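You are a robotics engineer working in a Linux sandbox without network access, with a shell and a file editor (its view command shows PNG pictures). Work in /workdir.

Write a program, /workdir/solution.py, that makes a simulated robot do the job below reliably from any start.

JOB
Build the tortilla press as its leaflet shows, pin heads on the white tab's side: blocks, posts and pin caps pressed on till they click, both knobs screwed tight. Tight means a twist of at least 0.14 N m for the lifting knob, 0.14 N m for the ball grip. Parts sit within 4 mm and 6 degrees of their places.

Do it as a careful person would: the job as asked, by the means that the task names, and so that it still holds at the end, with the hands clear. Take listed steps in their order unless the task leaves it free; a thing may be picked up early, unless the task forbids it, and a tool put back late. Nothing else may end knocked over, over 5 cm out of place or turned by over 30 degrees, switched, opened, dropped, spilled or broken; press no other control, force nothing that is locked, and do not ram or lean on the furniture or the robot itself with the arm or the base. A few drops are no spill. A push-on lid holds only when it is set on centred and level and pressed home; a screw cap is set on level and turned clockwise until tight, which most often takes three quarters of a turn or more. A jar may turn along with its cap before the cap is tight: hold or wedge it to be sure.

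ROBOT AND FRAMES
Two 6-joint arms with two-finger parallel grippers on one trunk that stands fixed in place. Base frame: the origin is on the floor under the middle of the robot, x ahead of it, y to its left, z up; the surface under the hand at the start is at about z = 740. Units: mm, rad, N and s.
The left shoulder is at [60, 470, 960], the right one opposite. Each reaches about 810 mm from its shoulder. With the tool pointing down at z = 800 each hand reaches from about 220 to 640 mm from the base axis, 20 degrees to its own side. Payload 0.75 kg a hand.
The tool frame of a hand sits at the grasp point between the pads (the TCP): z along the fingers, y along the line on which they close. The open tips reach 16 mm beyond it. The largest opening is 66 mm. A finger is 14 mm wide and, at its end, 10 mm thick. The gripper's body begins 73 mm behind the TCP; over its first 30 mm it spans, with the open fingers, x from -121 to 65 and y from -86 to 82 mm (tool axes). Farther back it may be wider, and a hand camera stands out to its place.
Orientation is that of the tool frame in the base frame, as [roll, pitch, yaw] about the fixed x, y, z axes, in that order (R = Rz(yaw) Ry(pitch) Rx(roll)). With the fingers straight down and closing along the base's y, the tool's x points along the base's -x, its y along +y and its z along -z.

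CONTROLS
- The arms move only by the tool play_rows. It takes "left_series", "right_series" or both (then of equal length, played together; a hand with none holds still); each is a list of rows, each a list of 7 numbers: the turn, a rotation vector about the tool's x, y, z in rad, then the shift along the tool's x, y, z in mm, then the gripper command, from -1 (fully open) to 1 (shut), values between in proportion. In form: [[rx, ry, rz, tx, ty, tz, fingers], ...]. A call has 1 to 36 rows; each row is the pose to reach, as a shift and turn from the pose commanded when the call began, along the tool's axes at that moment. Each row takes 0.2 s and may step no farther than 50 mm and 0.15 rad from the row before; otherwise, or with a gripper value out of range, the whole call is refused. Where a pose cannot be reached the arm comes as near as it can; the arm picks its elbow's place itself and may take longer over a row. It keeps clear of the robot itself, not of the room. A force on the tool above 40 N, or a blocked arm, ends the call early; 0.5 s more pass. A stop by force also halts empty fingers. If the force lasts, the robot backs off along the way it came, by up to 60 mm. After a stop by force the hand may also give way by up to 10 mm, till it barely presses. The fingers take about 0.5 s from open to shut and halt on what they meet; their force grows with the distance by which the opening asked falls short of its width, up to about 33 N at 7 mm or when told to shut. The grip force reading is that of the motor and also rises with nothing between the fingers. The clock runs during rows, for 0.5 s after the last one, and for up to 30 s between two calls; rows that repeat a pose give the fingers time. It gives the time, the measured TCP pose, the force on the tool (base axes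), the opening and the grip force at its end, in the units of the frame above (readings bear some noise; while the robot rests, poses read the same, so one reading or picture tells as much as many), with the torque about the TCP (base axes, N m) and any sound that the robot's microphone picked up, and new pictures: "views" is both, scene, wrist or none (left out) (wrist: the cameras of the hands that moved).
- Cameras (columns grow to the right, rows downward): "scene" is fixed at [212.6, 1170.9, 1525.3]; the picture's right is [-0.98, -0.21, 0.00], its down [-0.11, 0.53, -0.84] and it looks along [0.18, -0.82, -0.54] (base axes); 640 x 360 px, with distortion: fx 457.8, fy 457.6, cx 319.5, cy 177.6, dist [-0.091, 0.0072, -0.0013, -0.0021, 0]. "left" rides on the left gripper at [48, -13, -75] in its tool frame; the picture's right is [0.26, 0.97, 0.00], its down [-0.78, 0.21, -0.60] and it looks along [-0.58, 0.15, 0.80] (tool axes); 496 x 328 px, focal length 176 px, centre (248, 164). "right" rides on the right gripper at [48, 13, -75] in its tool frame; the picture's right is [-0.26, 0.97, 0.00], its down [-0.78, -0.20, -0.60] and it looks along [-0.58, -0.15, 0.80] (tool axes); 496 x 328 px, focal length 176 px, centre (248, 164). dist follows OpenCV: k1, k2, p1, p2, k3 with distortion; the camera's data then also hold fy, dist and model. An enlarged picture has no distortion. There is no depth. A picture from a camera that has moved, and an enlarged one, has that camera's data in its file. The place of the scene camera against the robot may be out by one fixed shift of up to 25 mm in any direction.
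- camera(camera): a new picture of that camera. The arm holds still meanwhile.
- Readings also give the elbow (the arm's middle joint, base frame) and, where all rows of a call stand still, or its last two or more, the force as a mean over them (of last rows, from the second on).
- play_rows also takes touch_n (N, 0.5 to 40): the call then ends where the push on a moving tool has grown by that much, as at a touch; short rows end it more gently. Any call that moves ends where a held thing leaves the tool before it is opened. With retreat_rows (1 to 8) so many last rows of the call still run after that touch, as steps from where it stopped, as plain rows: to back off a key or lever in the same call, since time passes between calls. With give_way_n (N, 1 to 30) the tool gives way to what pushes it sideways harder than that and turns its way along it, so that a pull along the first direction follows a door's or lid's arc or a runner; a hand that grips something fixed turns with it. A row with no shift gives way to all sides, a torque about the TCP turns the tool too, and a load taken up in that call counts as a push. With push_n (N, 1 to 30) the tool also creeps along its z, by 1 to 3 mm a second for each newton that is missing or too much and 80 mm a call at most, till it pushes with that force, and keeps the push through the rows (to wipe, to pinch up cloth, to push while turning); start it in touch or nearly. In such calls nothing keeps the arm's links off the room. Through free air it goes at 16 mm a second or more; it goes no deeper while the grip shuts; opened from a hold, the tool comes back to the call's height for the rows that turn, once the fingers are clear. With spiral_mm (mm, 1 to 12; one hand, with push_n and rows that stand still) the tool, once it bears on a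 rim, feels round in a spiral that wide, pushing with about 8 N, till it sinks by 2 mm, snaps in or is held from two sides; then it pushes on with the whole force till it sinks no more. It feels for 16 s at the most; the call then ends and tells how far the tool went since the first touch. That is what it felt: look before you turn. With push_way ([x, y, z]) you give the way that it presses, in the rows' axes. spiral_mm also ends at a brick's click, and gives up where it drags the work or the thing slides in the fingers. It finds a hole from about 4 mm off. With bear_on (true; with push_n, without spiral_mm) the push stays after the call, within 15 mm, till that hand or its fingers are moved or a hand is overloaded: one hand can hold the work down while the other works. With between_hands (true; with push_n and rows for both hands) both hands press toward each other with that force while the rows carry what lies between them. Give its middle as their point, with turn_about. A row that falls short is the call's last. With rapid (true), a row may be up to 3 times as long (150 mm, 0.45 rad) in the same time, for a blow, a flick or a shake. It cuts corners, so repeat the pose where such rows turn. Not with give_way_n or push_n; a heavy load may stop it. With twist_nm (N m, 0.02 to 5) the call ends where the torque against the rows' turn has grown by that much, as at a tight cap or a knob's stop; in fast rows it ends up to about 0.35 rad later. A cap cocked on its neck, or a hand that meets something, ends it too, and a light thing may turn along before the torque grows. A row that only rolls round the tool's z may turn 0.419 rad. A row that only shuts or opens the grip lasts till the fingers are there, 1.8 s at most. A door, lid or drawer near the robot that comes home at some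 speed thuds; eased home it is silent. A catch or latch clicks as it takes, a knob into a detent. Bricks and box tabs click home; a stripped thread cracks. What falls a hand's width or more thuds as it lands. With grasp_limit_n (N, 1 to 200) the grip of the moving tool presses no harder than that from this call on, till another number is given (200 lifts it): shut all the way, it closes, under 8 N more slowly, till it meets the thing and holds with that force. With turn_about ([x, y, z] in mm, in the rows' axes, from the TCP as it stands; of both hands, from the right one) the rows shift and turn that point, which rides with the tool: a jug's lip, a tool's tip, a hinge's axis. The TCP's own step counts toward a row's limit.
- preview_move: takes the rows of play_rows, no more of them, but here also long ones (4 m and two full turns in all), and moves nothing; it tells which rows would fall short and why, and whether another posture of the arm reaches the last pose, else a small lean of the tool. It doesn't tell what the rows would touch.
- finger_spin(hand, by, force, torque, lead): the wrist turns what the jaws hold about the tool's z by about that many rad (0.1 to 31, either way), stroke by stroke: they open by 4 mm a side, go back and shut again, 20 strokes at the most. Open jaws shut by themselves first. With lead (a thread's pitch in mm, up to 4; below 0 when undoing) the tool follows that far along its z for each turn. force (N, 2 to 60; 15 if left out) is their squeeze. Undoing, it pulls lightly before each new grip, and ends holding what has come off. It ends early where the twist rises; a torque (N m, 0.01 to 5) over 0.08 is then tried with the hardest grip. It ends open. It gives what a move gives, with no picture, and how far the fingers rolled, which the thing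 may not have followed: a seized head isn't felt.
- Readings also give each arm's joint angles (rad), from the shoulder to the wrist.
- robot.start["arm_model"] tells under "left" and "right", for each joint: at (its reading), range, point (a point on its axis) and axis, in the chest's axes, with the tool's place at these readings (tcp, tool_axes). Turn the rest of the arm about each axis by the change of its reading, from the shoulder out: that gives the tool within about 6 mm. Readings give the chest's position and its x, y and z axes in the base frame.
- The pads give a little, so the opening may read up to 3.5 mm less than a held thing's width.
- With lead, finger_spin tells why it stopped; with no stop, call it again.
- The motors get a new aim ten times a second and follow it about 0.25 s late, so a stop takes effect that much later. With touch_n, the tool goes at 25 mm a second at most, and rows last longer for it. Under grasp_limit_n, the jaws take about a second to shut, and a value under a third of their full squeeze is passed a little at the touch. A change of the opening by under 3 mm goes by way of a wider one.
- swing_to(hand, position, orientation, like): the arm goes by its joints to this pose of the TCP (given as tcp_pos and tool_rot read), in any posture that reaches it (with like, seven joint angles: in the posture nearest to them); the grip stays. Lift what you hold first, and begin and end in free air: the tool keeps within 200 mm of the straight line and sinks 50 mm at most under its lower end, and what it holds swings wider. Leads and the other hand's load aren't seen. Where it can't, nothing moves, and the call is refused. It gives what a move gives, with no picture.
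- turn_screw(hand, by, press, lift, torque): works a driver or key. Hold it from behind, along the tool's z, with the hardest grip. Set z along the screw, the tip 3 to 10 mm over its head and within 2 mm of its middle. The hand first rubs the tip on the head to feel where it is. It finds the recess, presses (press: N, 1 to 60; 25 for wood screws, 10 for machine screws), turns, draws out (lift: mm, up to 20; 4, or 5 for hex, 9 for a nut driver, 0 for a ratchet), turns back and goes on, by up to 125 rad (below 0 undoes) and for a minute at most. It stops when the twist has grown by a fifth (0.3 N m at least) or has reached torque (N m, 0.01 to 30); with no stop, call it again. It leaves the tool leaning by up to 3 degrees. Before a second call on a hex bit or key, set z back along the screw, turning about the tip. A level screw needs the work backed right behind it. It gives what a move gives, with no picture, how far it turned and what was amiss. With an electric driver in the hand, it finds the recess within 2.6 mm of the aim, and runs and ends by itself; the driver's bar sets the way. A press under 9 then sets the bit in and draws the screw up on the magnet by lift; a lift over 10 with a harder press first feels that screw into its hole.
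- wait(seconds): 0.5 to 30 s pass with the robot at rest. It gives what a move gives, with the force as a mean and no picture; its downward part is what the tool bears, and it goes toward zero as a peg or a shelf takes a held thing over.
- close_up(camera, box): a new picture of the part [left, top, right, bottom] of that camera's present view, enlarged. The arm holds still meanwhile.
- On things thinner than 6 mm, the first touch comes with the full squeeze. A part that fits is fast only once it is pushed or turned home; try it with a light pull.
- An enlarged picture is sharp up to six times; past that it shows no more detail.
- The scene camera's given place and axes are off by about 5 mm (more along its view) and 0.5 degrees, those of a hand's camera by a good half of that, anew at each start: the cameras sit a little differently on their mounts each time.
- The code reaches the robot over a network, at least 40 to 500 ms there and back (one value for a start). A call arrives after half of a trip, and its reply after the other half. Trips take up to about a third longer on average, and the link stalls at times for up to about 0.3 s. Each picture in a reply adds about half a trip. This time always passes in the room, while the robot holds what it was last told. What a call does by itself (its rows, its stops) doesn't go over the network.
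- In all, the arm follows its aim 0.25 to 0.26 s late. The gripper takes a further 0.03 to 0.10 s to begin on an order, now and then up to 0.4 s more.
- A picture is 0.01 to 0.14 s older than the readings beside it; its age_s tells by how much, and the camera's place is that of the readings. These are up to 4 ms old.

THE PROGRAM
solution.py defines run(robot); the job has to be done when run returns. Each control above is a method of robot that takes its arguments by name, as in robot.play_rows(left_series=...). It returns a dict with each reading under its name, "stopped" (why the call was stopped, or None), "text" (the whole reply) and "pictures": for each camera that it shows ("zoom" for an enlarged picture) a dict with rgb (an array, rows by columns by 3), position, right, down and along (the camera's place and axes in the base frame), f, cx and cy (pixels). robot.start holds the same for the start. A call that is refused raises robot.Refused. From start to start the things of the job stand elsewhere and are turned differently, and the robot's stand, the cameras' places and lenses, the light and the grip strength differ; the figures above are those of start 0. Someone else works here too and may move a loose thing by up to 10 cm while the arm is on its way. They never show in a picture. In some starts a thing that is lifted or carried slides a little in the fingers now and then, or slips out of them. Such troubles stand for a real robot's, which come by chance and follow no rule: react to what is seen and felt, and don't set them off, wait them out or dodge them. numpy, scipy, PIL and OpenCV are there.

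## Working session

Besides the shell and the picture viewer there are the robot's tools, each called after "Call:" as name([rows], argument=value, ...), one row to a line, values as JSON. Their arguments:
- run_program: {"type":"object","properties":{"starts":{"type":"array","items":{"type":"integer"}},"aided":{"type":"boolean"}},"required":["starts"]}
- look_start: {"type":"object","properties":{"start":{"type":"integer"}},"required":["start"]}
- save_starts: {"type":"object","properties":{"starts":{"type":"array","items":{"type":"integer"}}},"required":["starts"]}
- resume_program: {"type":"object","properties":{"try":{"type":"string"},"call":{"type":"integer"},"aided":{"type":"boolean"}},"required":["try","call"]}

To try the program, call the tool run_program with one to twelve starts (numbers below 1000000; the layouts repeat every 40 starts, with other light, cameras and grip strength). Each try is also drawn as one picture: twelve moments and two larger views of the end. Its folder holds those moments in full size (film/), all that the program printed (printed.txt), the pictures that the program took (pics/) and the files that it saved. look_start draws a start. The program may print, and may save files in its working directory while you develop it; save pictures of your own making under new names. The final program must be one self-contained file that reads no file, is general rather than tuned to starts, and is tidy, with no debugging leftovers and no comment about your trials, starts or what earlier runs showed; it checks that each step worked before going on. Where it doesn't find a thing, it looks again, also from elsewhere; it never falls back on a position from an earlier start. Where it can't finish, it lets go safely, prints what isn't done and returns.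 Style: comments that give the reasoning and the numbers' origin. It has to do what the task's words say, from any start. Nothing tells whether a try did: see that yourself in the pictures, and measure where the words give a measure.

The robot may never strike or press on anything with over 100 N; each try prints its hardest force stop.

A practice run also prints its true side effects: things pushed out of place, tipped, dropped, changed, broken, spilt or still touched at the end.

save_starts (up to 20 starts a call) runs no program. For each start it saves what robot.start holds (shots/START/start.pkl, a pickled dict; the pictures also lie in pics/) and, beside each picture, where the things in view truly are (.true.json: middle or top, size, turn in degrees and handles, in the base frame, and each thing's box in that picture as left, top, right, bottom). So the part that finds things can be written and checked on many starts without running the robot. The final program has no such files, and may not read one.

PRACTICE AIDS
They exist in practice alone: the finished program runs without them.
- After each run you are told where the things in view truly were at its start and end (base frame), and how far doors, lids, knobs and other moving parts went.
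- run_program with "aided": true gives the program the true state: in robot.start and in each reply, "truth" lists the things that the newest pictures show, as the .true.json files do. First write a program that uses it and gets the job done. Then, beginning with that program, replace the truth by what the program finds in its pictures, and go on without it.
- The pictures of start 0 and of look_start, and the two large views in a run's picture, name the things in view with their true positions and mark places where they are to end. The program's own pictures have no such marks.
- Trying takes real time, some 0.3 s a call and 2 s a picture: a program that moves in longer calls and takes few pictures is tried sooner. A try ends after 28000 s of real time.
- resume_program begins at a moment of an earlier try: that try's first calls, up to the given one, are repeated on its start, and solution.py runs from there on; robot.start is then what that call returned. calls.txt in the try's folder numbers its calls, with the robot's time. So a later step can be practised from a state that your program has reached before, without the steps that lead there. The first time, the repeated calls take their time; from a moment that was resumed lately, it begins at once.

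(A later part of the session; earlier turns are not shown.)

```bash
cd /workdir && cat src/c_vision.py src/d_belief.py
```

```text
# ----------------------------------------------------------------------------------------------
# Fitting shapes to the edges in pictures
# ----------------------------------------------------------------------------------------------
# Brightness and two colour differences. The colours count double: shadows and wood grain are
# mostly steps in brightness, the outlines of the parts are steps in colour too.
OPPONENT = np.array([[0.33, 0.34, 0.33], [1.6, -1.6, 0.0], [0.8, 0.8, -1.6]], np.float32)

# The materials as Gaussians over (log R/G, log G/B, log G), with the table's own colour moved to
# TABLE_TINT: name, mean, standard deviations, correlations (first with second, first with third,
# second with third).
TABLE_TINT = np.array([0.19, 0.28])
MATERIALS = [
    ("table", (0.19, 0.28, 5.08), (0.03, 0.05, 0.25), (0.6, -0.4, -0.3)),
    ("dark", (0.34, 0.21, 4.3), (0.08, 0.11, 0.35), (0.85, 0.0, 0.0)),
    ("oak", (0.39, 0.50, 4.65), (0.08, 0.12, 0.35), (0.7, -0.4, -0.3)),
    ("white", (0.04, 0.03, 5.3), (0.04, 0.05, 0.25), (0.5, 0.0, 0.0)),
    ("grey", (0.03, -0.02, 4.6), (0.08, 0.10, 0.4), (0.7, 0.0, 0.0)),
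    ("black", (0.03, -0.02, 3.5), (0.11, 0.13, 0.4), (0.6, 0.0, 0.0)),
    ("green", (-0.55, 0.42, 4.4), (0.22, 0.14, 0.4), (-0.5, 0.0, 0.0)),
    ("red", (1.05, 0.05, 3.9), (0.25, 0.10, 0.4), (0.3, -0.5, 0.0)),
]
# What each kind of piece may look like.
LOOKS = {"dark": ("dark",), "oak": ("oak",), "dowel": ("table", "oak"), "white": ("white", "grey"),
         "steel": ("white", "grey", "black"), "black": ("black", "grey"), "green": ("green",),
         "red": ("red",), "table": ("table",)}


def log_colours(rgb):
    logs = np.log(np.asarray(rgb, np.float32) + 6)
    return np.stack([logs[..., 0] - logs[..., 1], logs[..., 1] - logs[..., 2], logs[..., 1]], -1)


def table_tint(rgb):
    """The colour cast of a camera, from the table's colour in a wide picture (mean shift)."""
    values, mode = log_colours(rgb[::3, ::3]).reshape(-1, 3), np.r_[TABLE_TINT, 5.1]
    for width in (1.6, 1.2, 1.0, 1.0, 1.0):
        weights = np.exp(-0.5 * (((values - mode) / (width * np.array([0.05, 0.08, 0.3]))) ** 2).sum(1))
        mode = weights @ values / (weights.sum() + 1e-9)
    return mode[:2] - TABLE_TINT


class Picture:
    def __init__(self, data, tint=(0.0, 0.0)):
        self.rgb = np.asarray(data["rgb"], np.uint8)
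        self.height, self.width = self.rgb.shape[:2]
        self.f, self.centre = data["f"], np.array([data["cx"], data["cy"]]) - 0.5
        self.read = frame(square(np.array([data["right"], data["down"], data["along"]]).T),
                          data["position"])
        smooth = cv2.GaussianBlur(self.rgb.astype(np.float32), (0, 0), 0.6)
        self.colours = smooth @ OPPONENT.T
        self.logs = log_colours(smooth) - np.float32([*tint, 0])
        self.steps, self.odds = None, None

    def looks(self, kind):
        """For each pixel the chance that it shows this kind of piece."""
        if self.odds is None:
            odds = {}
            for name, mean, deviations, (ab, ac, bc) in MATERIALS:
                cover = np.outer(deviations, deviations) * [[1, ab, ac], [ab, 1, bc], [ac, bc, 1]]
                whiten = np.linalg.inv(np.linalg.cholesky(cover)).astype(np.float32)
                far = (((self.logs - np.float32(mean)) @ whiten.T) ** 2) @ np.ones(3, np.float32)
                # Student's t with 9 degrees of freedom: shadows and glare lie far out.
                odds[name] = odds.get(name, 0) + np.linalg.det(whiten) / (1 + far / 9) ** 6
            total = sum(odds.values()) + np.float32(0.02)
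            self.odds = {look: sum(odds[name] for name in names) / total for look, names in LOOKS.items()}
        return self.odds[kind]

    def project(self, points):
        return self.f * points[..., :2] / np.maximum(points[..., 2:], 1.0) + self.centre

    def rays(self, pixels):
        flat = (np.asarray(pixels, float) - self.centre) / self.f
        return np.concatenate([flat, np.ones_like(flat[..., :1])], -1)

    def inside(self, pixels, margin=0):
        return ((pixels >= margin) & (pixels <= np.array([self.width, self.height]) - 1 - margin)).all(-1)

    def sample(self, image, pixels):
        flat = pixels.reshape(len(pixels), -1, 2).astype(np.float32)
        values = cv2.remap(image, flat, None, cv2.INTER_LINEAR, borderMode=cv2.BORDER_REPLICATE)
        return values.reshape(pixels.shape[:-1] + image.shape[2:])

    def step_maps(self):
        """For 8 directions: how strong a step across that direction each pixel shows (0 to 1)."""
        if self.steps is None:
            smooth = cv2.GaussianBlur(self.colours, (0, 0), 0.7)
            level = cv2.GaussianBlur(smooth[..., 0], (0, 0), 2.0)[..., None] + 20
            du = cv2.Sobel(smooth, cv2.CV_32F, 1, 0, scale=1 / 8) / level
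            dv = cv2.Sobel(smooth, cv2.CV_32F, 0, 1, scale=1 / 8) / level
            uu, uv, vv = (du * du).sum(-1), (du * dv).sum(-1), (dv * dv).sum(-1)
            self.steps = np.zeros((8,) + uu.shape, np.float32)
            for k in range(8):
                c, s = np.cos(k * np.pi / 8), np.sin(k * np.pi / 8)
                across = c * c * uu + 2 * c * s * uv + s * s * vv
                along = uu + vv - across
                strength = np.sqrt(np.maximum(across - 4 * along, 0))
                self.steps[k] = cv2.dilate(strength / (strength + 0.04), np.ones((3, 3)))
        return self.steps

    def find_steps(self, pixels, normals, kinds, span):
        """The four best steps within span pixels across each point: offsets and strengths. On an
        outline, a step counts in full only where the piece's colour ends at it."""
        offsets = np.arange(-span - 2, span + 3)
        tangents = normals[:, ::-1] * [1, -1]
        grid = (pixels[:, None, None] + offsets[:, None, None] * normals[:, None, None]
                + np.array([-1.5, 0, 1.5])[:, None] * tangents[:, None, None])
        profile = self.sample(self.colours, grid).mean(2)
        slope = np.linalg.norm(profile[:, 2:] - profile[:, :-2], axis=-1) / 2
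        before, peak, after = slope[:, :-2], slope[:, 1:-1], slope[:, 2:]
        level = (profile[:, :-4, 0] + profile[:, 4:, 0]) / 2 + 20
        strength = np.where((peak > before) & (peak >= after), peak / level, 0)
        at = offsets[2:-2] + np.clip((after - before) / (2 * (2 * peak - before - after) + 1e-6), -0.5, 0.5)
        strength = strength ** 2 / (strength ** 2 + 0.035 ** 2)
        for kind in set(kinds) - {""}:
            which = kinds == kind
            own = self.sample(self.looks(kind), grid[which]).mean(2)
            strength[which] *= 0.2 + 0.8 * np.clip(1.5 * (own[:, :-4] - own[:, 4:]), 0, 1)
        best = np.argsort(-strength, 1)[:, :4]
        return np.take_along_axis(at, best, 1), np.take_along_axis(strength, best, 1)


class Outline:
    """Points along the visible edges of a shape in one picture."""

    def __init__(self, picture, shape, pose, blockers=(), spacing=4.0, most=400):
        """pose and the blockers' poses are given in the camera's frame."""
        eye = inv(pose)[:3, 3]
        starts, ends, out, piece = shape.edges(eye)
        a, b = apply(pose, starts), apply(pose, ends)
        length = np.linalg.norm(picture.project(a) - picture.project(b), axis=1)
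        length = np.minimum(length, 3 * picture.width) * (np.maximum(a[:, 2], b[:, 2]) > 20)
        total = np.r_[0, np.cumsum(length)]
        along = np.arange(spacing / 2, total[-1], spacing)
        edge = np.searchsorted(total, along, "right") - 1
        share = (along - total[edge]) / length[edge]
        points = starts[edge] + share[:, None] * (ends - starts)[edge]
        seen = apply(pose, points)
        keep = np.flatnonzero((seen[:, 2] > 20) & picture.inside(picture.project(seen), 4)
                              & (points[:, 2] > shape.true_from))
        keep = keep[~shape.hides(points[keep], eye, piece[edge[keep]])]
        for other, other_pose in blockers:
            back = inv(other_pose)
            keep = keep[~other.hides(apply(back, seen[keep]), back[:3, 3])]
        self.in_view = len(keep) / max(len(along), 1)
        if len(keep) > most:
            spacing *= len(keep) / most
            keep = keep[np.linspace(0, len(keep) - 1, most).astype(int)]
        edge = edge[keep]
        self.scale = picture.f / seen[keep, 2]
        # Neighbouring points err alike: 32 pixels or 12 mm of an edge are worth one reading.
        self.worth = spacing / np.maximum(32, 12 * self.scale)
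        self.picture, self.points, self.piece = picture, points[keep], piece[edge]
        self.ways, self.out = unit(ends - starts)[edge], out[edge]
        self.pixels = picture.project(seen[keep])
        tangents = unit(picture.project(apply(pose, self.points + 0.1 * self.ways)) - self.pixels)
        self.normals = tangents[:, ::-1] * [1, -1]
        outward = picture.project(apply(pose, self.points + 0.1 * self.out)) - self.pixels
        self.normals *= np.where(np.sum(outward * self.normals, 1) < 0, -1, 1)[:, None]
        self.outer = self.out.any(1)
        self.kinds = np.where(self.outer, np.array([p.colour or "" for p in shape.pieces])[self.piece], "")

    def best_shift(self, reach):
        """The shift in pixels, up to reach, that lays the outline best on the picture's steps."""
        maps = self.picture.step_maps()
        bins = np.round(np.arctan2(self.normals[:, 1], self.normals[:, 0]) / (np.pi / 8)).astype(int) % 8
        rim, size = reach + 4, 2 * reach + 1
        padded = np.pad(maps, ((0, 0), (rim, rim), (rim, rim)), constant_values=0.2)
        own = {kind: np.pad(self.picture.looks(kind), rim, mode="edge") for kind in set(self.kinds) - {""}}

        def window(image, pixel):
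            u, v = np.round(pixel).astype(int) + 4
            return image[v:v + size, u:u + size]

        score = np.zeros((size, size), np.float32)
        for k, pixel, normal, kind in zip(bins, self.pixels, self.normals, self.kinds):
            if kind:
                ends = window(own[kind], pixel - 3 * normal) - window(own[kind], pixel + 3 * normal)
                score += window(padded[k], pixel) * (0.2 + 0.8 * np.maximum(ends, 0))
            else:
                score += 0.4 * window(padded[k], pixel)
        score = cv2.GaussianBlur(score, (0, 0), 1.0)
        v, u = np.mgrid[-reach:reach + 1, -reach:reach + 1]
        best = np.argmax(score * (1 - 0.15 * (u * u + v * v) / reach ** 2))
        return np.array([u.flat[best], v.flat[best]], float)

    def rates(self, pose):
        """Pixels that each point moves in u and v for a shift and turn of the shape in its own axes."""
        seen = apply(pose, self.points)
        slope = np.zeros((len(seen), 2, 3))
        slope[:, 0, 0] = slope[:, 1, 1] = 1
        slope[:, :, 2] = -seen[:, :2] / seen[:, 2:]
        slope = (slope * (self.picture.f / seen[:, 2])[:, None, None]) @ pose[:3, :3]
        return np.concatenate([slope, np.cross(self.points[:, None], slope)], 2)


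def nudged(pose, step):
    return pose @ frame(rot(step[3:]), step[:3])


def own_difference(A, B):
    D = inv(A) @ B
    return np.r_[D[:3, 3], rotvec(D)]


class Fit:
    """The pose of a shape in the camera's frame, from pictures taken at one place.

    spread is the covariance of the guess, as a shift and turn in the shape's own axes.
    support is the share of the visible outline that found its edge."""

    def __init__(self, pictures, shape, guess, spread, blockers=(), start=None, slide=True):
        self.pose = guess if start is None else start
        self.support, self.count, self.spread = 0.0, 0, spread
        weight = np.linalg.inv(spread)
        widest = sorted(pictures, key=lambda picture: picture.f)[:1]
        if slide:
            self.slide(widest[0], shape, spread, blockers)
        for used, span, widths in ((widest, 20, (12, 8, 5)), (pictures, 9, (4, 2.5, 1.5)),
                                   (pictures, 4, (1.5, 1.0, 0.8))):
            self.outlines = [Outline(picture, shape, self.pose, blockers) for picture in used]
            self.outlines = [outline for outline in self.outlines if len(outline.points)]
            self.count = sum(len(outline.points) for outline in self.outlines)
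            if self.count < 8:
                self.support = 0.0
                continue
            found = [o.picture.find_steps(o.pixels, o.normals, o.kinds, span) for o in self.outlines]
            offsets, strengths = (np.vstack(column) for column in zip(*found))
            rates = np.vstack([np.einsum("nk,nkj->nj", o.normals, o.rates(self.pose)) for o in self.outlines])
            trust = np.concatenate([np.where(o.outer, 1.0, 0.5) * o.worth for o in self.outlines])
            scale = np.concatenate([o.scale for o in self.outlines])
            prior, step = own_difference(guess, self.pose), np.zeros(6)
            for width in np.repeat(widths, 3):
                # The shapes themselves are good to about 0.1 mm.
                error = np.hypot(0.5 * width, 0.1 * scale)
                misses = (offsets - (rates @ step)[:, None]) / error[:, None]
                odds = strengths * np.exp(-0.5 * (misses / 2) ** 2)
                shares = odds / (odds.sum(1, keepdims=True) + 0.1)
                worth = trust / error ** 2
                information = (rates.T * (shares.sum(1) * worth)) @ rates + weight
                step = np.linalg.solve(information, rates.T @ ((shares * offsets).sum(1) * worth) - weight @ prior)
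            self.pose, self.spread = nudged(self.pose, step), np.linalg.inv(information)
            self.hits = (strengths * np.exp(-0.5 * (misses / 3) ** 2)).max(1)
            self.support = float(np.average(self.hits, weights=trust))
        off = own_difference(guess, self.pose)
        self.surprise = float(np.sqrt(off @ weight @ off))

    def slide(self, picture, shape, spread, blockers):
        """A first, wide search: the outline slides over the picture as a whole."""
        outline = Outline(picture, shape, self.pose, blockers, most=200)
        if len(outline.points) < 8:
            return
        rates = outline.rates(self.pose).mean(0)
        pixel_spread = rates @ spread @ rates.T
        reach = int(np.clip(3 * np.sqrt(np.linalg.eigvalsh(pixel_spread)[-1]), 4, 90))
        gain = spread @ rates.T @ np.linalg.inv(pixel_spread + 0.01 * np.eye(2))
        self.pose = nudged(self.pose, gain @ outline.best_shift(reach))


def carry(T):
    """Takes a small shift and turn of one frame to that of a frame which stands at T in it."""
    R, p = T[:3, :3], T[:3, 3]
    A = np.zeros((6, 6))
    A[:3, :3] = A[3:, 3:] = R.T
    A[:3, 3:] = R.T @ np.cross(np.eye(3), p).T
    return A


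def carried(spread, T):
    return carry(T) @ spread @ carry(T).T


def spread_of(shifts, degrees):
    return np.diag(np.r_[np.ones(3) * shifts, np.ones(3) * degrees * DEG] ** 2)
# ----------------------------------------------------------------------------------------------
# What is known: a Kalman filter over the arms' errors and the poses of all things
# ----------------------------------------------------------------------------------------------
class Belief:
    """The unknowns come in sixes. Each six belongs to an Offset, which holds its best value."""
    SIZE = 6 * 32

    def __init__(self):
        self.cover, self.offsets = np.zeros((self.SIZE, self.SIZE)), []

    def spread(self, rates):
        return rates @ self.cover @ rates.T

    def settle(self, rates, before, change, after):
        """Something that depends on the unknowns by these rates was known with the covariance
        before. A measurement changed it, and left the covariance after."""
        gain = self.cover @ rates.T @ np.linalg.inv(before)
        for offset, step in zip(self.offsets, (gain @ change).reshape(-1, 6)):
            offset.nudge(step)
        cover = self.cover - gain @ (before - after) @ gain.T
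        self.cover = (cover + cover.T) / 2

    def observe(self, rates, miss, errors):
        before = self.spread(rates) + np.diag(np.square(errors))
        self.settle(rates, before, np.asarray(miss, float), 0 * before)


class Offset:
    """Six unknowns: a pose, or a value for each joint."""

    def __init__(self, belief, value, spread):
        self.belief, self.slot = belief, slice(6 * len(belief.offsets), 6 * len(belief.offsets) + 6)
        belief.offsets.append(self)
        self.rates = np.eye(belief.SIZE)[self.slot]
        self.reset(value, spread)

    def nudge(self, step):
        self.value = nudged(self.value, step) if self.value.ndim == 2 else self.value + step

    def loosen(self, spread, keep=1.0):
        self.belief.cover[self.slot] *= keep
        self.belief.cover[:, self.slot] *= keep
        self.belief.cover[self.slot, self.slot] += spread

    def reset(self, value, spread):
        self.value = np.array(value, float)
        self.loosen(spread, keep=0.0)

    def follow(self, value, rates):
        """From now on it stands for something that depends on the unknowns by these rates."""
        change = np.eye(self.belief.SIZE)
        change[self.slot] = rates
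        self.value, self.belief.cover = value, change @ self.belief.cover @ change.T

    def upon(self, pose, rates):
        return pose @ self.value, carry(self.value) @ rates + self.rates


def relative(outer, inner):
    """One (pose, rates) pair as seen from another."""
    pose = inv(outer[0]) @ inner[0]
    return pose, inner[1] - carry(pose) @ outer[1]


ROOM = (np.eye(4), np.zeros((6, Belief.SIZE)))


class Thing:
    """A part. It rides on its holder: an arm, another part, or nothing."""

    def __init__(self, belief, kind, pose, spread):
        self.kind, self.shape, self.belief = kind, SHAPES[kind], belief
        self.holder, self.place = None, Offset(belief, pose, spread)

    @property
    def pose(self):
        return self.place.value if self.holder is None else self.holder.pose @ self.place.value

    @property
    def middle(self):
        return apply(self.pose, self.shape.middle)

    def known(self):
        return self.place.upon(*(ROOM if self.holder is None else self.holder.known()))

    def ride_on(self, holder):
        self.place.follow(*relative(ROOM if holder is None else holder.known(), self.known()))
        self.holder = holder

    def loosen(self, shifts, degrees):
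        """It may have moved by so much, about its middle and along the room's axes."""
        self.place.loosen(carried(spread_of(shifts, degrees), inv(shift(*self.middle)) @ self.pose))
```

```bash
cd /workdir && cat src/e_arm.py src/f_world.py
```

```text
# ----------------------------------------------------------------------------------------------
# The arms
# ----------------------------------------------------------------------------------------------
# Lengths from the robot's arm model: shoulder to elbow, elbow to wrist, wrist to TCP.
UPPER_ARM, FOREARM, WRIST = np.array([59.55, 0.0, 300.0]), 300.0, 199.8
JOINTS = [0, 1, 3, 4, 5, 6]          # the readings' third angle is always 0
# Measured in free motion: how far each joint gives way (rad for each N m), and how far it trails
# its command for friction (rad).
GIVE = np.array([14, 8, 7, 17, 17, 65]) / 1000
FRICTION = np.array([4.0, 11.0, 8.5, 4.0, 4.0, 4.0]) / 1000
OPEN = 66.0


def about_y(angle):
    c, s = np.cos(angle), np.sin(angle)
    return np.array([[c, 0, s], [0, 1, 0], [-s, 0, c]])


def about_z(angle):
    c, s = np.cos(angle), np.sin(angle)
    return np.array([[c, -s, 0], [s, c, 0], [0, 0, 1]])


class Posture:
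    def __init__(self, arm, q):
        waist = about_z(-arm.sign * q[0])
        self.upper = waist @ about_y(q[1])
        self.fore = waist @ about_y(q[1] + q[2])
        rolled = self.fore @ about_z(-arm.sign * q[3])
        R = rolled @ about_y(q[4]) @ about_z(-arm.sign * q[5])
        self.elbow = arm.shoulder + self.upper @ UPPER_ARM
        self.wrist = self.elbow + FOREARM * self.fore[:, 2]
        self.tool = frame(R, self.wrist + WRIST * R[:, 2])
        self.axes = np.array([-arm.sign * Z, waist[:, 1], waist[:, 1], -arm.sign * self.fore[:, 2],
                              rolled[:, 1], -arm.sign * R[:, 2]])
        self.pivots = np.array([arm.shoulder] * 2 + [self.elbow] + [self.wrist] * 3)

    def rates(self, point):
        """The shift of a point on the hand, and the hand's turn, for a turn of each joint."""
        return np.vstack([np.cross(self.axes, point - self.pivots).T, self.axes.T])

    def torques(self, point, force, torque=(0, 0, 0)):
        return self.rates(point).T @ np.r_[np.asarray(force) / 1000, torque]

    def sag(self):
        """How far each command must lie from its joint to bear the arm's weight (fitted to the
        readings in many postures)."""
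        links = np.array([self.upper[:, 2], self.fore[:, 2], self.tool[:3, 2]])
        weights = [[0, 0, 0], [12.85, 10, 3.2], [0, 8.3, 2.4], [0, 0, 10], [0, 0, 6], [0, 0, 0]]
        return np.sum(self.axes @ np.cross(links, Z).T * weights, 1) / 1000


class Arm:
    """Joint angles here are always those that the motors read; poses are the true ones, as far
    as the pictures have told the difference."""

    def __init__(self, link, belief, side, start):
        self.link, self.side, self.sign = link, side, 1 if side == "left" else -1
        self.shoulder = np.round(start["chest position"]) + (60, 470 * self.sign, 0)
        self.q, self.load, self.opening = None, None, OPEN
        self.zero = Offset(belief, np.zeros(6), np.diag(np.array([1, 1, 1, 2.5, 2.5, 2.5]) * DEG) ** 2)
        self.flex = Offset(belief, [0, -0.5, -0.5, 0, 0, 0], np.diag([0, 0.3, 0.3, 0.5, 0.5, 0]) ** 2)
        self.drift = Offset(belief, np.zeros(6), spread_of(0.8, 0.25))
        self.read(start)
        self.lens = Picture(start["pictures"][side])
        self.tint = table_tint(self.lens.rgb)
        self.read_mount = inv(Posture(self, self.q).tool) @ self.lens.read
        self.mount = Offset(belief, self.read_mount, spread_of(2.5, 0.3))
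        self.command, self.ways, self.trim = self.felt_command, np.zeros(6), np.zeros(6)

    # Where the arm is
    def angles(self, tool):
        """The joint angles that give a pose, with the elbow up and the wrist bent down. Out of
        reach, the elbow's angle says so by being straight."""
        x, y, z = tool[:3, 3] - WRIST * tool[:3, 2] - self.shoulder
        upper, out = np.linalg.norm(UPPER_ARM), np.hypot(x, y)
        bend = np.arccos(np.clip((out ** 2 + z ** 2 - upper ** 2 - FOREARM ** 2) / (2 * upper * FOREARM), -1, 1))
        lean = np.arctan2(out, z) - np.arctan2(FOREARM * np.sin(bend), upper + FOREARM * np.cos(bend))
        crank, heading = np.arctan2(UPPER_ARM[0], UPPER_ARM[2]), np.arctan2(y, x)
        R = (about_z(heading) @ about_y(lean + bend)).T @ tool[:3, :3]
        return np.array([-self.sign * heading, lean - crank, bend + crank, -self.sign * np.arctan2(R[1, 2], R[0, 2]),
                         np.arccos(np.clip(R[2, 2], -1, 1)), -self.sign * np.arctan2(R[2, 1], -R[2, 0])])

    def true_posture(self, q):
        return Posture(self, q + self.zero.value + self.flex.value * Posture(self, q).sag())

    def pose_at(self, q):
        return nudged(self.true_posture(q).tool, self.drift.value)

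    def solve(self, tool):
        q = self.angles(tool @ inv(nudged(np.eye(4), self.drift.value))) - self.zero.value
        return q - self.flex.value * Posture(self, q).sag()

    def effort(self, tool):
        """How awkward a pose is: 0 is easy, infinite is out of reach. Near a straight elbow or wrist
        the joints must go far for a small step of the hand, and friction spoils the aim."""
        q = self.angles(tool) - self.zero.value
        room = np.array([q[2] - 0.42, 1.9 - abs(q[3]), q[4] - 0.2, 2.1 - q[4], 2.95 - abs(q[5])])
        if room.min() <= 0 or tool[0, 3] < 190:
            return np.inf
        return float(np.clip(1 - room / [0.55, 1.0, 0.4, 0.2, 0.3], 0, 1) ** 2 @ [3, 1, 1, 1, 1])

    @property
    def pose(self):
        return self.pose_at(self.q)

    @property
    def eye(self):
        return self.pose @ self.mount.value

    def known(self):
        posture = self.true_posture(self.q)
        rates = np.kron(np.eye(2), posture.tool[:3, :3].T) @ posture.rates(posture.tool[:3, 3])
        return self.pose, rates @ self.zero.rates + rates * posture.sag() @ self.flex.rates + self.drift.rates

    def known_eye(self):
        return self.mount.upon(*self.known())

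    def read(self, reply):
        def value(name):
            return reply[f"{self.side}_{name}"]

        roll, pitch, yaw = value("tool_rot")
        tool = frame(rot(yaw * Z) @ rot(pitch * Y) @ rot(roll * X), value("tcp_pos"))
        self.arrive(self.angles(tool))
        self.gap = value("finger_gap")
        self.force = np.array(reply.get(f"{self.side}_mean force", value("wrist_force")), float)
        # The forces are reckoned from the motors, so they tell how far off the command lies.
        posture = Posture(self, self.q)
        self.strain = GIVE * posture.torques(posture.wrist, self.force, value("torque"))
        self.felt_command = Posture(self, self.q + posture.sag() - self.strain).tool

    def arrive(self, q):
        """The error that the joints' zeros and flex don't explain changes over about 150 mm."""
        if self.q is not None:
            way = difference(Posture(self, self.q).tool, Posture(self, q).tool)
            keep = np.exp(-(np.linalg.norm(way[:3]) + 150 * np.linalg.norm(way[3:])) / 150)
            self.drift.value *= keep
            self.drift.loosen((1 - keep ** 2) * spread_of(0.8, 0.25), keep)
        self.q = q

    # Moving
    def commands(self, path, force=None):
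        """The poses to command so that the joints come to these angles, with a force at the TCP.
        Each joint is led by its friction in the way that it has to go."""
        poses, before = [], self.q
        for q in path:
            self.ways = np.where(np.abs(q - before) > 0.0004, np.sign(q - before), self.ways)
            posture, before = Posture(self, q), q
            lead = posture.sag() + self.ways * FRICTION + self.trim
            if force is not None:
                lead = lead + GIVE * posture.torques(posture.tool[:3, 3], force)
            poses.append(Posture(self, q + lead).tool)
        return poses

    def rows(self, poses):
        """The poses, with more put in wherever a step is over 48 mm or 0.145 rad."""
        steps, before = [], self.command
        for pose in poses:
            way = difference(before, pose)
            count = int(max(np.linalg.norm(way[:3]) / 48, np.linalg.norm(way[3:]) / 0.145)) + 1
            steps += [between(before, pose, (k + 1) / count) for k in range(count)]
            before = pose
        return steps

    def play(self, poses, **options):
        """Goes through commanded poses; tells whether it came to the last."""
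        while poses:
            poses = self.rows(poses)
            now, poses = poses[:36], poses[36:]
            ways = [own_difference(self.command, pose) for pose in now]
            series = [[*map(float, way[3:]), *map(float, way[:3]), float(1 - 2 * self.opening / OPEN)] for way in ways]
            stopped = self.link.call("play_rows", **{f"{self.side}_series": series}, **options)["stopped"]
            # The robot doesn't tell where a stop or a push has left the command.
            lost = stopped or "push_n" in options or np.linalg.norm(difference(now[-1], self.felt_command)[:3]) > 8
            self.command = self.felt_command if lost else now[-1]
            if stopped:
                return False
        return True

    def follow(self, path, **options):
        return self.play(self.commands(path), **options)

    def line(self, goal, speed=150.0, ease=True, start=None):
        """Joint angles for a straight way to a pose, slow at its end; speed in mm a second."""
        start = self.pose if start is None else start
        way = difference(start, goal)
        length = max(np.linalg.norm(way[:3]), 200 * np.linalg.norm(way[3:]), 1e-6)
        left, step = [0.0], 1.5 if ease else speed / 5
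        while left[-1] + step < length:
            left.append(left[-1] + step)
            step = min(2 * step, speed / 5)
        return [self.solve(between(goal, start, rest / length)) for rest in left[::-1]]

    def miss(self, goal, point):
        """How far a point of the hand (in its own axes) is from where the goal has it, and the turn."""
        return difference(self.pose @ shift(*point), goal @ shift(*point))

    def close_in(self, goal, within=0.5, point=(0, 0, 0), tries=6):
        """Goes to a pose and trims the commands till a point of the hand is within so many mm."""
        q = self.solve(goal)
        for _ in range(tries):
            if not self.follow(self.line(goal) + [q]):
                return False
            self.trim = np.clip(self.trim + q - self.q, -0.04, 0.04)
            miss = self.miss(goal, point)
            if max(np.linalg.norm(miss[:3]), 40 * np.linalg.norm(miss[3:])) < within:
                break
        return True

    def set_fingers(self, opening, rows=2, **options):
        self.opening = float(np.clip(opening, 0, OPEN))
        self.play([self.command] * rows, **options)

    # Looking
    def shoot(self, points=None, margin=0.0, finest=0.2):
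        """A picture of these points of the room with a margin round them, or of the whole view.
        It is not enlarged beyond finest mm to a pixel."""
        size = np.array([self.lens.width, self.lens.height], float)
        middle, share = size / 2, 1.0
        if points is not None:
            seen = apply(inv(self.eye), points)
            pixels, depth = self.lens.project(seen), np.maximum(seen[:, 2:], 30)
            room = 1.2 * margin * self.lens.f / depth
            low, high = np.clip((pixels - room).min(0), 0, size), np.clip((pixels + room).max(0), 0, size)
            share = np.clip(max(*(high - low) / size, finest * self.lens.f / np.median(depth)), 1 / 6, 1)
            middle = np.clip((low + high) / 2, share * size / 2, size - share * size / 2)
        corners = np.r_[middle - share * size / 2, middle + share * size / 2].clip(0, np.r_[size, size])
        reply = self.link.call("close_up", camera=self.side, box=[float(v) for v in corners])
        picture = Picture(reply["pictures"]["zoom"], self.tint)
        self.arrive(self.angles(picture.read @ inv(self.read_mount)))
        return picture


class Link:
    """Calls the robot and hands the readings to both arms."""

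    def __init__(self, robot):
        self.robot, self.arms, self.reply, self.clicks = robot, [], robot.start, 0

    def call(self, control, **arguments):
        self.reply = getattr(self.robot, control)(**arguments)
        if "clock" in self.reply:
            for arm in self.arms:
                arm.read(self.reply)
        return self.reply
# ----------------------------------------------------------------------------------------------
# The room: what is in the way, and what the cameras see of it
# ----------------------------------------------------------------------------------------------
DOWN = np.diag([-1.0, 1.0, -1.0])
FOREARM_SHAPE = Shape([box((-35, 35), (-35, 35), (-30, FOREARM))], margin=5)


def nearest(shape, pose, others, enough):
    """The clearance between a shape and others, or enough."""
    points = apply(pose, shape.skin)
    low, high = points.min(0), points.max(0)
    for other, other_pose in others:
        middle = apply(other_pose, other.middle)
        if enough > 0 and np.linalg.norm(middle - middle.clip(low, high)) < other.reach + enough:
            enough = other.distance(apply(inv(other_pose), points), enough)
            enough = shape.distance(apply(inv(pose) @ other_pose, other.skin), enough)
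    return min(enough, low[2] - TABLE)


class World:
    def __init__(self, robot):
        self.link, self.belief, self.things = Link(robot), Belief(), []
        self.arms = self.link.arms = [Arm(self.link, self.belief, side, robot.start) for side in ("left", "right")]

    def other(self, arm):
        return self.arms[arm is self.arms[0]]

    def all(self, kind):
        return [thing for thing in self.things if thing.kind == kind]

    def add(self, kind, pose, spread):
        self.things.append(Thing(self.belief, kind, pose, spread))
        return self.things[-1]

    # Moving about
    def obstacles(self, arm, skip=()):
        other = self.other(arm)
        posture = other.true_posture(other.q)
        return ([(thing.shape, thing.pose) for thing in self.things if thing.holder is not arm and thing not in skip]
                + [(hand(round(other.gap)), other.pose), (FOREARM_SHAPE, frame(posture.fore, posture.elbow))])

    def clearance(self, arm, tools, enough, skip=()):
        """How near the hand and its load come to anything in these poses, or enough."""
        obstacles = self.obstacles(arm, skip)
        for tool in tools:
            enough = nearest(hand(round(max(arm.gap, arm.opening))), tool, obstacles, enough)
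            if arm.load:
                enough = nearest(arm.load.shape, tool @ arm.load.place.value, obstacles, enough)
        return enough

    def travel(self, arm, goal):
        """Up, across by the joints, and down; no higher than is needed to pass 20 mm clear of
        everything, so that a part that slips has no long fall."""
        def raised(pose, height):
            if height <= pose[2, 3]:
                return pose
            pose = moved(pose, (height - pose[2, 3]) * Z)
            for _ in range(12):
                if arm.angles(pose)[2] < 0.45:
                    pose = moved(pose, 8 * unit((arm.shoulder - pose[:3, 3]) * [1, 1, 0]))
            return pose

        start = arm.pose
        lowest = min(start[2, 3], goal[2, 3])
        for height in np.arange(lowest, max(lowest + 1, TABLE + 300), 20):
            first, last = raised(start, height), raised(goal, height)
            a, b = arm.solve(first), arm.solve(last)
            coarse = [arm.pose_at(q) for q in np.linspace(a, b, 9)]
            steps = np.array([difference(*pair) for pair in zip(coarse, coarse[1:])]).reshape(8, 2, 3)
            count = int(8 * (np.linalg.norm(steps, axis=2) / [44, 0.135]).max()) + 1
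            if self.clearance(arm, [arm.pose_at(q) for q in np.linspace(a, b, 2 * count + 1)], 20) >= 20:
                break
        path = [arm.q] + ([] if first is start else arm.line(first, 200, ease=False))
        path += list(np.linspace(a, b, count + 1)[1:])
        path += [] if last is goal else arm.line(goal, 200, ease=False, start=last)
        # Shorter steps at the end, so that the arm doesn't swing past the goal.
        arm.trim = np.zeros(6)
        return arm.follow(path[1:-1] + [path[-2] + share * (path[-1] - path[-2]) for share in (0.6, 0.9, 1.0)])

    def park(self, arm):
        self.travel(arm, frame(DOWN, (330, 440 * arm.sign, TABLE + 270)))

    # Seeing
    def blockers(self, arm, thing):
        back = inv(arm.eye)
        others = self.obstacles(arm, [thing])
        if arm.load not in (None, thing):
            others.append((arm.load.shape, arm.load.pose))
        return [(fingers(round(arm.gap)), inv(arm.mount.value))] + [(shape, back @ pose) for shape, pose in others]

    def expect(self, arm, thing):
        """Where a thing should be in the camera's frame, the rates, and how sure that is."""
        guess, rates = relative(arm.known_eye(), thing.known())
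        return guess, rates, self.belief.spread(rates) + spread_of(0.05, 0.02)

    def frame_up(self, arm, thing, near=None):
        """A picture of what can be seen of a thing, or of that much of it near a point."""
        guess, _, spread = self.expect(arm, thing)
        outline = Outline(arm.lens, thing.shape, guess, self.blockers(arm, thing), spacing=2)
        points = apply(thing.pose, outline.points if len(outline.points) > 3 else thing.shape.corners)
        if near is not None:
            distance = np.linalg.norm(points - near, axis=1)
            points = points[distance < max(50, np.percentile(distance, 30))]
        return arm.shoot(points, 4 + 2.5 * np.sqrt(np.trace(spread[:3, :3]) / 2))

    def fit(self, arm, thing, pictures, least=0.6):
        """Finds a thing near where it is expected, and learns from it."""
        guess, rates, spread = self.expect(arm, thing)
        fit = Fit(pictures, thing.shape, guess, spread, self.blockers(arm, thing))
        found = fit.support >= least and fit.surprise < 5.5
        if found:
            self.belief.settle(rates, spread, own_difference(guess, fit.pose), fit.spread)
        return found

    def see(self, arm, thing):
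        return self.fit(arm, thing, [self.frame_up(arm, thing)])

    def find_fingers(self, arm):
        """The fingertips in the picture tell how the camera sits on the hand."""
        shape = fingers(round(arm.gap))
        picture = arm.shoot(apply(arm.pose, [(0, side * (arm.gap / 2 + 8), 8) for side in (1, -1)]), 12)
        guess, rates = relative(arm.known_eye(), arm.known())
        spread = self.belief.spread(rates) + spread_of(0.3, 0.1)
        fit = Fit([picture], shape, guess, spread)
        if fit.support > 0.6:
            self.belief.settle(rates, spread, own_difference(guess, fit.pose), fit.spread)
        return fit.support > 0.6

    def viewpoints(self, arm, target, distance, leans=(0, 25), aims=(8, 24)):
        """Poses of the hand that show a point in the open part of its picture, with their effort.
        lean is the tool's angle from upright, aim the angle between the line of sight and the tool."""
        views = []
        for yaw, lean, aim in itertools.product(range(0, 360, 30), leans, aims):
            R = rot(yaw * DEG * Z) @ DOWN @ rot(-lean * DEG * Y)
            sight = unit([-np.sin(aim * DEG), -0.1 * np.sign(arm.mount.value[1, 3]), np.cos(aim * DEG)])
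            tool = frame(R, target - R @ (arm.mount.value[:3, 3] + distance * sight))
            if np.isfinite(arm.effort(tool)):
                views.append((arm.effort(tool), tool))
        return sorted(views, key=lambda view: view[0])
```

```bash
cd /workdir && cat dev/harness.py dev/load.py dev/dry.py solution.py layouts.py mont.py; python3 layouts.py
```

```text
"""Development harness: loads src/ as module prog, traces it, and keeps checkpoints."""
import sys,os,types,time,pickle,glob,functools,traceback
sys.path[:0]=['/workdir/dev','/workdir']
import numpy as np, cv2, load
cv2.setNumThreads(1)
np.set_printoptions(precision=2,suppress=True,linewidth=220)
P=types.ModuleType('prog'); sys.modules['prog']=P; load.load(P.__dict__)
S=types.SimpleNamespace(n=0,clock=0,log=None,truth={},now=[],world=None,depth=0,fits=[],t0=time.time())
def log(*a):
    if S.log is None: S.log=open('trace.txt','w',buffering=1)
    print(f'{S.n:4d} {S.clock:6.1f} '+' '*S.depth+' '.join(str(x) for x in a),file=S.log)
class Proxy:
    def __init__(s,robot): s.r=robot; s.start=robot.start; s.Refused=robot.Refused; s.take(robot.start)
    def take(s,r):
        S.clock=r.get('clock',S.clock)
        if r.get('truth'):
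            S.now=r['truth']
            for t in r['truth']: S.truth[t['name'],tuple(t['centre'])]=t
    def __getattr__(s,name):
        f=getattr(s.r,name)
        def call(**k):
            S.n+=1; r=f(**k); s.take(r)
            extra=[l for l in r['text'].split('\n') if l and not l.startswith(('left_','right_','clock','chest','truth','left joints allow','right joints allow'))] if 'clock' in r else []
            if extra or name not in('play_rows','close_up'): log('  >',name,{a:b for a,b in k.items() if 'series' not in a},' | '.join(extra)[:400])
            return r
        return call
def overlay(pic,shape,poses,blockers):
    im=pic.rgb.copy()
    for pose,col in zip(poses,[(255,0,255),(0,255,0)]):
        o=P.Outline(pic,shape,pose,blockers,spacing=4 if col[0]==0 else 9,most=1500)
        for (u,v) in o.pixels: cv2.circle(im,(int(u*16),int(v*16)),10,col,-1,cv2.LINE_AA,4)
    return im
def kind_of(shape): return next((k for k,v in P.SHAPES.items() if v is shape),'fingers')
def trace_fits():
    shoot=P.Arm.shoot
    def shoot2(self,*a,**k):
        p=shoot(self,*a,**k); p.n=S.n; p.tint=self.tint; p.side=self.side; return p
    P.Arm.shoot=shoot2
    fit=P.World.fit; init=P.Fit.__init__
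    def init2(self,pictures,shape,guess,spread,blockers=(),**k):
        init(self,pictures,shape,guess,spread,blockers,**k); S.last=(self,pictures,shape,guess,spread,blockers)
    P.Fit.__init__=init2
    def report(found):
        f,pics,shape,guess,spread,bl=S.last; kind=kind_of(shape); d=P.own_difference(guess,f.pose)
        log(f'fit {kind} {"ok" if found else "FAIL"} sup {f.support:.2f} sur {f.surprise:.1f} n {f.count} d {d[:3].round(1)} {(d[3:]/P.DEG).round(1)} sd {np.sqrt(np.diag(f.spread))[:3]} {(np.sqrt(np.diag(f.spread))[3:]/P.DEG).round(1)}')
        os.makedirs('ov',exist_ok=True)
        for p in pics: cv2.imwrite(f'ov/{p.n:04d}_{kind.replace(" ","")}.jpg',overlay(p,shape,[guess,f.pose],bl)[...,::-1])
        S.fits.append(dict(kind=kind,pics=[(p.n,p.tint,p.side) for p in pics],guess=guess,pose=f.pose,spread=spread,found=found,support=f.support,gap=[a.gap for a in S.world.arms if a.side==pics[0].side][0],bl=[(kind_of(s),T) for s,T in bl[:1]]+[(kind_of(s),T) for s,T in bl[1:] if kind_of(s)!='fingers']))
    for name in ('fit','find_fingers'):
        def wrap(f):
            def g(self,*a,**k):
                S.last=None; r=f(self,*a,**k)
                if S.last: report(r)
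                return r
            return g
        setattr(P.World,name,wrap(getattr(P.World,name)))
def short(x):
    if isinstance(x,P.Arm): return x.side
    if isinstance(x,P.Thing): return f'{x.kind}{x.place.slot.start//6}'
    if isinstance(x,np.ndarray) and x.shape==(4,4): return f'{x[:3,3].round(1)}z{x[:3,2].round(2)}'
    if isinstance(x,(float,np.floating)): return f'{x:.2f}'
    if isinstance(x,(list,tuple)): return '('+' '.join(short(v) for v in x[:4])+')'
    if isinstance(x,(int,str,bool,np.bool_,np.ndarray)) or x is None: return str(x)
    return type(x).__name__
def trace(cls,*names):
    for name in names:
        if not hasattr(cls,name): continue
        def wrap(f,name):
            def g(self,*a,**k):
                log(name,short(self) if isinstance(self,P.Arm) else '',*map(short,a),*[f'{x}={short(y)}' for x,y in k.items()]); S.depth+=1
                try: r=f(self,*a,**k)
                except Exception as e: log('!!',repr(e)[:200]); raise
                finally: S.depth-=1
                if r is not None and r is not True: log(' =',short(r))
                return r
            return g
        setattr(cls,name,wrap(getattr(cls,name),name))
def trace_close_in():
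    f=P.Arm.close_in; m=P.Arm.miss
    def miss(self,*a):
        r=m(self,*a); S.misses.append(r); return r
    def g(self,goal,*a,**k):
        S.misses=[]; r=f(self,goal,*a,**k)
        log('close_in',self.side,short(goal),r,' '.join(f'{np.linalg.norm(x[:3]):.1f}/{np.linalg.norm(x[3:])/P.DEG:.1f}' for x in S.misses),S.misses[-1][:3].round(1) if S.misses else '','trim',(self.trim*1000).round(0),'F',self.force); return r
    S.misses=[]; P.Arm.miss=miss; P.Arm.close_in=g
NAMES={'press base':'base','hinge block':'block','lever post':'post','pressing disc':'disc','top plate':'plate','press lever':'lever','long pin':'long pin','short pin':'short pin','pin cap':'cap','lifting knob':'knob','ball grip':'ball','pin rest':'rest'}
def true_pose(t):
    kind=NAMES[t['name']]; s=P.SHAPES[kind]; R=P.rot(t['yaw']*P.DEG*P.Z); c=np.array(t['centre'],float)
    if t['tilt']>45: R=R@P.rot(np.pi/2*P.X)
    lo=np.min([p.low for p in s.pieces],0); hi=np.max([p.high for p in s.pieces],0)
    T=P.frame(R,c-R@((lo+hi)/2))
    if t['tilt']<3 and t['foot_top_z'][0]<742: T[2,3]=740
    return kind,T
def cheat(w,start):
    """things from the saved truth of this start"""
    import json
    d={}
    for c in ('scene','left','right'):
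        for t in json.load(open(f'/workdir/shots/{start}/pics/000_{c}.true.json'))['things']: d[t['name'],tuple(t['centre'])]=t
    d.update(S.truth)
    for t in d.values():
        if t['name'] in NAMES and (t['centre'][1]<500 or t['name'] in('top plate','pressing disc')):
            kind,T=true_pose(t); w.add(kind,T,P.carried(P.spread_of([2,2,.4],[.2,.2,2] if t['tilt']<45 else [.5,.5,2]),P.frame(T[:3,:3])))
def start_no(): return int(os.getcwd().rsplit('start',1)[1].split('_')[0])
def finish():
    pickle.dump(S.fits,open('fits.pkl','wb')); print('calls',S.n,'clock',S.clock,'real',round(time.time()-S.t0),'cpu',round(time.process_time()))
"""Loads the source sections into one namespace, as the built program has them."""
import glob,os
def source(upto='z'):
    return '\n\n'.join(open(f).read() for f in sorted(glob.glob('/workdir/src/*.py')) if os.path.basename(f)[0]<=upto)
def load(ns,upto='z'):
    for f in sorted(glob.glob('/workdir/src/*.py')):
        if os.path.basename(f)[0]<=upto: exec(compile(open(f).read(),f,'exec'),ns)
import sys; sys.path.insert(0,'/workdir/dev')
from harness import *
st=pickle.load(open('/workdir/shots/1/start.pkl','rb'))
class R: start=st; Refused=Exception
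w=P.World(R()); cheat(w,1); L,Rr=w.arms
for a in w.arms: print(a.q,np.array(st[a.side+'_joint angles'])[P.JOINTS],a.command[:3,3],a.pose[:3,3])
print([(t.kind,t.pose[:3,3],t.pose[:3,2]) for t in w.things],len(P.hand(66).skin),[len(s.skin) for s in P.SHAPES.values()])
class Lk:
    def call(s,c,**k): print(c,np.array(list(k.values())[0]).round(2)); return dict(stopped=None)
L.link=Lk(); t=time.time(); w.travel(L,P.frame(P.DOWN,(400,100,830))); print(time.time()-t)
import sys; sys.path.insert(0,'/workdir/dev')
from harness import *
def run(robot):
    trace_fits(); trace_close_in(); trace(P.World,'travel')
    w=S.world=P.World(Proxy(robot)); cheat(w,start_no()); L,R=w.arms
    rng=np.random.default_rng(start_no()); data=[]
    try:
        w.park(R)
        if start_no()==2:
          w.park(L); first=True
          for arm,kind,dist in [(R,'knob',140),(R,'ball',150),(R,'rest',170)]:
            t=min(w.all(kind),key=lambda t:np.linalg.norm(t.middle-arm.shoulder))
            vs=[T for e,T in w.viewpoints(arm,t.middle,dist,leans=(0,30),aims=(6,22)) if e<2.5 and w.clearance(arm,[T],22)>=22]
            eye=lambda T:P.unit((T@arm.mount.value)[:3,3]-t.middle)
            ch=[vs[0]]
            while len(ch)<(6 if kind=='rest' else 4): ch.append(max(vs,key=lambda T:min(np.linalg.norm(eye(T)-eye(c)) for c in ch)))
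            ch.sort(key=lambda T:arm.solve(T)[5])
            for T in ch:
                w.travel(arm,T)
                if first: w.find_fingers(arm); first=False
                w.see(arm,t)
                if kind=='rest':
                    for k in ('long pin','short pin','cap'):
                        for x in w.all(k)[:1]: w.see(arm,x)
          return
        for p in {1:[(400,200,840),(420,30,840)],3:[(330,300,840),(380,60,900)]}[start_no()]:
            w.travel(L,P.frame(P.DOWN,p)); q0=L.q.copy(); c=q0+P.Posture(L,q0).sag(); way=np.ones(6)
            for i in range(90):
                # runs of small steps in one way, with reversals
                flip=rng.random(6)<0.3; off=c-q0-P.Posture(L,q0).sag(); way=np.where(flip,-way,way); flip|=(off*way>0.03); way=np.where(off*way>0.03,-way,way)
                step=rng.choice([0,0.7,1.5,2.5,4,7],6)/1000+flip*2*P.FRICTION*rng.uniform(0.6,1.3,6)
                n=[1,1,3,6][i%4]; c2=c+way*step; qa=L.q.copy()
                L.play([P.Posture(L,c+(c2-c)*s).tool for s in {1:[1],3:[.6,.9,1],6:[.4,.65,.8,.9,.96,1]}[n]]); 
                data.append(dict(p=p,n=n,c0=c,c=c2,qa=qa,q=L.q.copy(),sag=P.Posture(L,L.q).sag(),strain=L.strain.copy(),raw=np.array(w.link.reply['left_joint angles'])[P.JOINTS])); c=c2
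    finally: pickle.dump(data,open('servo.pkl','wb')); finish()
import json,glob,collections
for i in range(20):
    d={}
    for c in ('scene','left','right'):
        for t in json.load(open(f'shots/{i}/pics/000_{c}.true.json'))['things']:
            d[(t['name'],tuple(t['centre']))]=t['yaw']
    print(i,'; '.join(f"{k[0].split()[-1] if k[0]!='pressing disc' else 'disc'} {k[1][0]:.0f},{k[1][1]:.0f},{v:.0f}" for k,v in sorted(d.items()) if k[0] not in('long pin','short pin','pin cap')))
import sys
from PIL import Image, ImageDraw
def mont(files,out,cols=3,scale=1.0,labels=None):
    ims=[Image.open(f).convert('RGB') if isinstance(f,str) else Image.fromarray(f) for f in files]
    ims=[i.resize((int(i.width*scale),int(i.height*scale)),Image.LANCZOS) for i in ims]
    w=max(i.width for i in ims);h=max(i.height for i in ims)
    rows=(len(ims)+cols-1)//cols
    M=Image.new('RGB',(w*cols,h*rows))
    for k,i in enumerate(ims):
        M.paste(i,(w*(k%cols),h*(k//cols)))
        l=labels[k] if labels else (files[k][-30:] if isinstance(files[k],str) else str(k))
        ImageDraw.Draw(M).text((w*(k%cols)+2,h*(k//cols)+2),l,fill=(255,255,0))
    M.save(out)
if __name__=='__main__':
    mont(sys.argv[4:],sys.argv[1],int(sys.argv[2]),float(sys.argv[3]))
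0 grip 429,-183,23; block 449,-32,87; block 651,-144,-23; post 306,-100,25; post 401,-62,-91; knob 358,-156,95; rest 529,-99,-90; base 390,134,-94; lever 555,131,-101; disc 525,363,-85; plate 347,360,88
1 grip 532,-211,-7; block 383,-176,-19; block 669,-144,-136; post 320,-92,16; post 411,-67,36; knob 387,-126,28; rest 525,-110,-90; base 401,105,-91; lever 541,111,-104; disc 520,375,-91; plate 347,388,-86; leaflet 776,173,-87
2 grip 436,-188,-103; block 283,18,103; block 404,-83,118; post 371,-185,-57; post 523,32,-58; knob 343,-65,166; rest 525,-110,-90; base 405,98,-91; lever 636,-66,90; disc 548,320,11; plate 356,393,-83
3 grip 380,-95,43; block 363,-193,71; block 419,-209,-41; post 295,-44,59; post 642,-175,6; knob 300,-112,-52; rest 537,-112,-82; base 406,100,-91; lever 547,164,-87; disc 599,410,-109; plate 360,367,-80
4 grip 361,-193,118; block 300,-56,-57; block 371,-109,-17; post 601,-198,90; post 619,-29,-113; knob 292,2,50; rest 492,-102,-96; base 428,129,93; lever 573,167,-89; disc 561,402,178; plate 363,374,-80
5 grip 372,-186,115; block 295,-54,-64; block 307,-125,-58; post 283,46,-73; post 608,9,29; knob 356,-51,37; rest 561,-129,-77; base 395,115,-90; lever 570,146,63; disc 547,371,-89; plate 366,378,-82
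6 grip 320,-209,-160; block 322,-62,84; block 409,-208,-168; post 564,73,-85; post 636,-173,65; knob 394,-107,31; rest 494,-111,-92; base 378,107,-90; lever 520,104,-89; disc 553,392,-89; plate 349,334,-84; leaflet 751,120,-88
7 grip 492,-212,75; block 289,-20,-88; block 348,-51,-12; post 396,-166,73; post 616,-126,54; knob 361,-113,84; rest 525,-110,-90; base 418,113,-92; lever 556,181,-90; disc 673,372,87; plate 410,391,-89
8 grip 649,-183,100; block 319,-148,45; block 427,-186,-180; post 434,-97,-90; post 482,51,-104; knob 380,-80,34; rest 551,-99,-84; base 357,122,90; lever 571,105,-96; disc 536,365,7; plate 355,385,-84; leaflet 781,82,-90
9 grip 393,-217,128; block 317,56,-76; block 326,-92,54; post 483,-215,-62; post 605,-45,-131; knob 391,-121,177; rest 502,-100,-99; base 427,119,-89; lever 596,101,-114; disc 551,355,-105; plate 344,384,-95
10 grip 370,-89,-63; block 370,-164,57; block 464,-66,-106; post 446,-138,160; post 456,-186,150; knob 336,-226,-90; rest 584,-131,-85; base 451,108,-92; lever 606,109,-105; disc 594,344,154; plate 405,352,-98
11 grip 383,-74,35; block 446,-66,0; block 548,62,45; post 480,-118,5; post 615,-204,49; knob 555,-206,120; rest 582,-95,-86; base 354,96,-94; lever 493,113,-95; disc 586,365,-91; plate 360,346,-76
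12 grip 662,-153,102; block 337,-212,-145; block 570,-84,95; post 273,-190,-82; post 343,-129,-99; knob 556,-236,-11; rest 440,-165,-83; base 352,48,-92; lever 494,92,-74; disc 499,290,-90; plate 328,335,-88; leaflet 719,113,-88
13 grip 537,-161,92; block 411,-91,113; block 550,106,84; post 312,-109,165; post 514,157,-171; knob 335,-166,28; rest 525,-60,-90; base 379,157,-101; lever 616,63,-94; disc 587,465,99; plate 365,422,-86
14 grip 589,-65,-16; block 413,-104,-174; block 498,157,-147; post 376,-4,-84; post 499,278,94; knob 290,-77,-76; rest 495,7,-88; base 353,224,-85; lever 560,212,-93; disc 549,440,-90; plate 374,466,-95; leaflet 754,178,-89
15 grip 579,-60,14; block 348,-42,-148; block 351,-87,-169; post 584,139,-145; post 585,79,166; knob 272,-64,154; rest 475,-60,-90; base 352,147,-85; lever 476,150,-91; disc 505,401,-81; plate 314,388,-81; leaflet 722,187,-89
16 grip 355,-73,141; block 303,4,49; block 428,21,16; post 286,303,-86; post 422,-64,-90; knob 291,-100,-74; rest 545,-18,-72; base 395,215,-90; lever 567,206,-69; disc 555,430,-83; plate 369,482,-96; leaflet 767,180,-89
17 grip 321,-204,152; block 338,-70,26; block 508,19,114; post 377,-151,171; post 406,-83,33; knob 542,-216,82; rest 527,-104,-105; base 372,122,-91; lever 577,121,-86; disc 590,350,-10; plate 359,391,-80; leaflet 765,26,-90
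18 grip 644,-74,-27; block 355,109,80; block 417,73,-34; post 428,-38,109; post 645,151,105; knob 347,-2,-109; rest 575,40,-90; base 421,276,-90; lever 582,285,-81; disc 655,534,179; plate 426,520,74
19 grip 319,-134,24; block 298,-57,97; block 625,-128,-59; post 419,-116,-157; post 565,-216,-88; knob 305,69,75; rest 525,-110,-90; base 435,104,-95; lever 582,130,-90; disc 568,406,2; plate 383,374,-93
```

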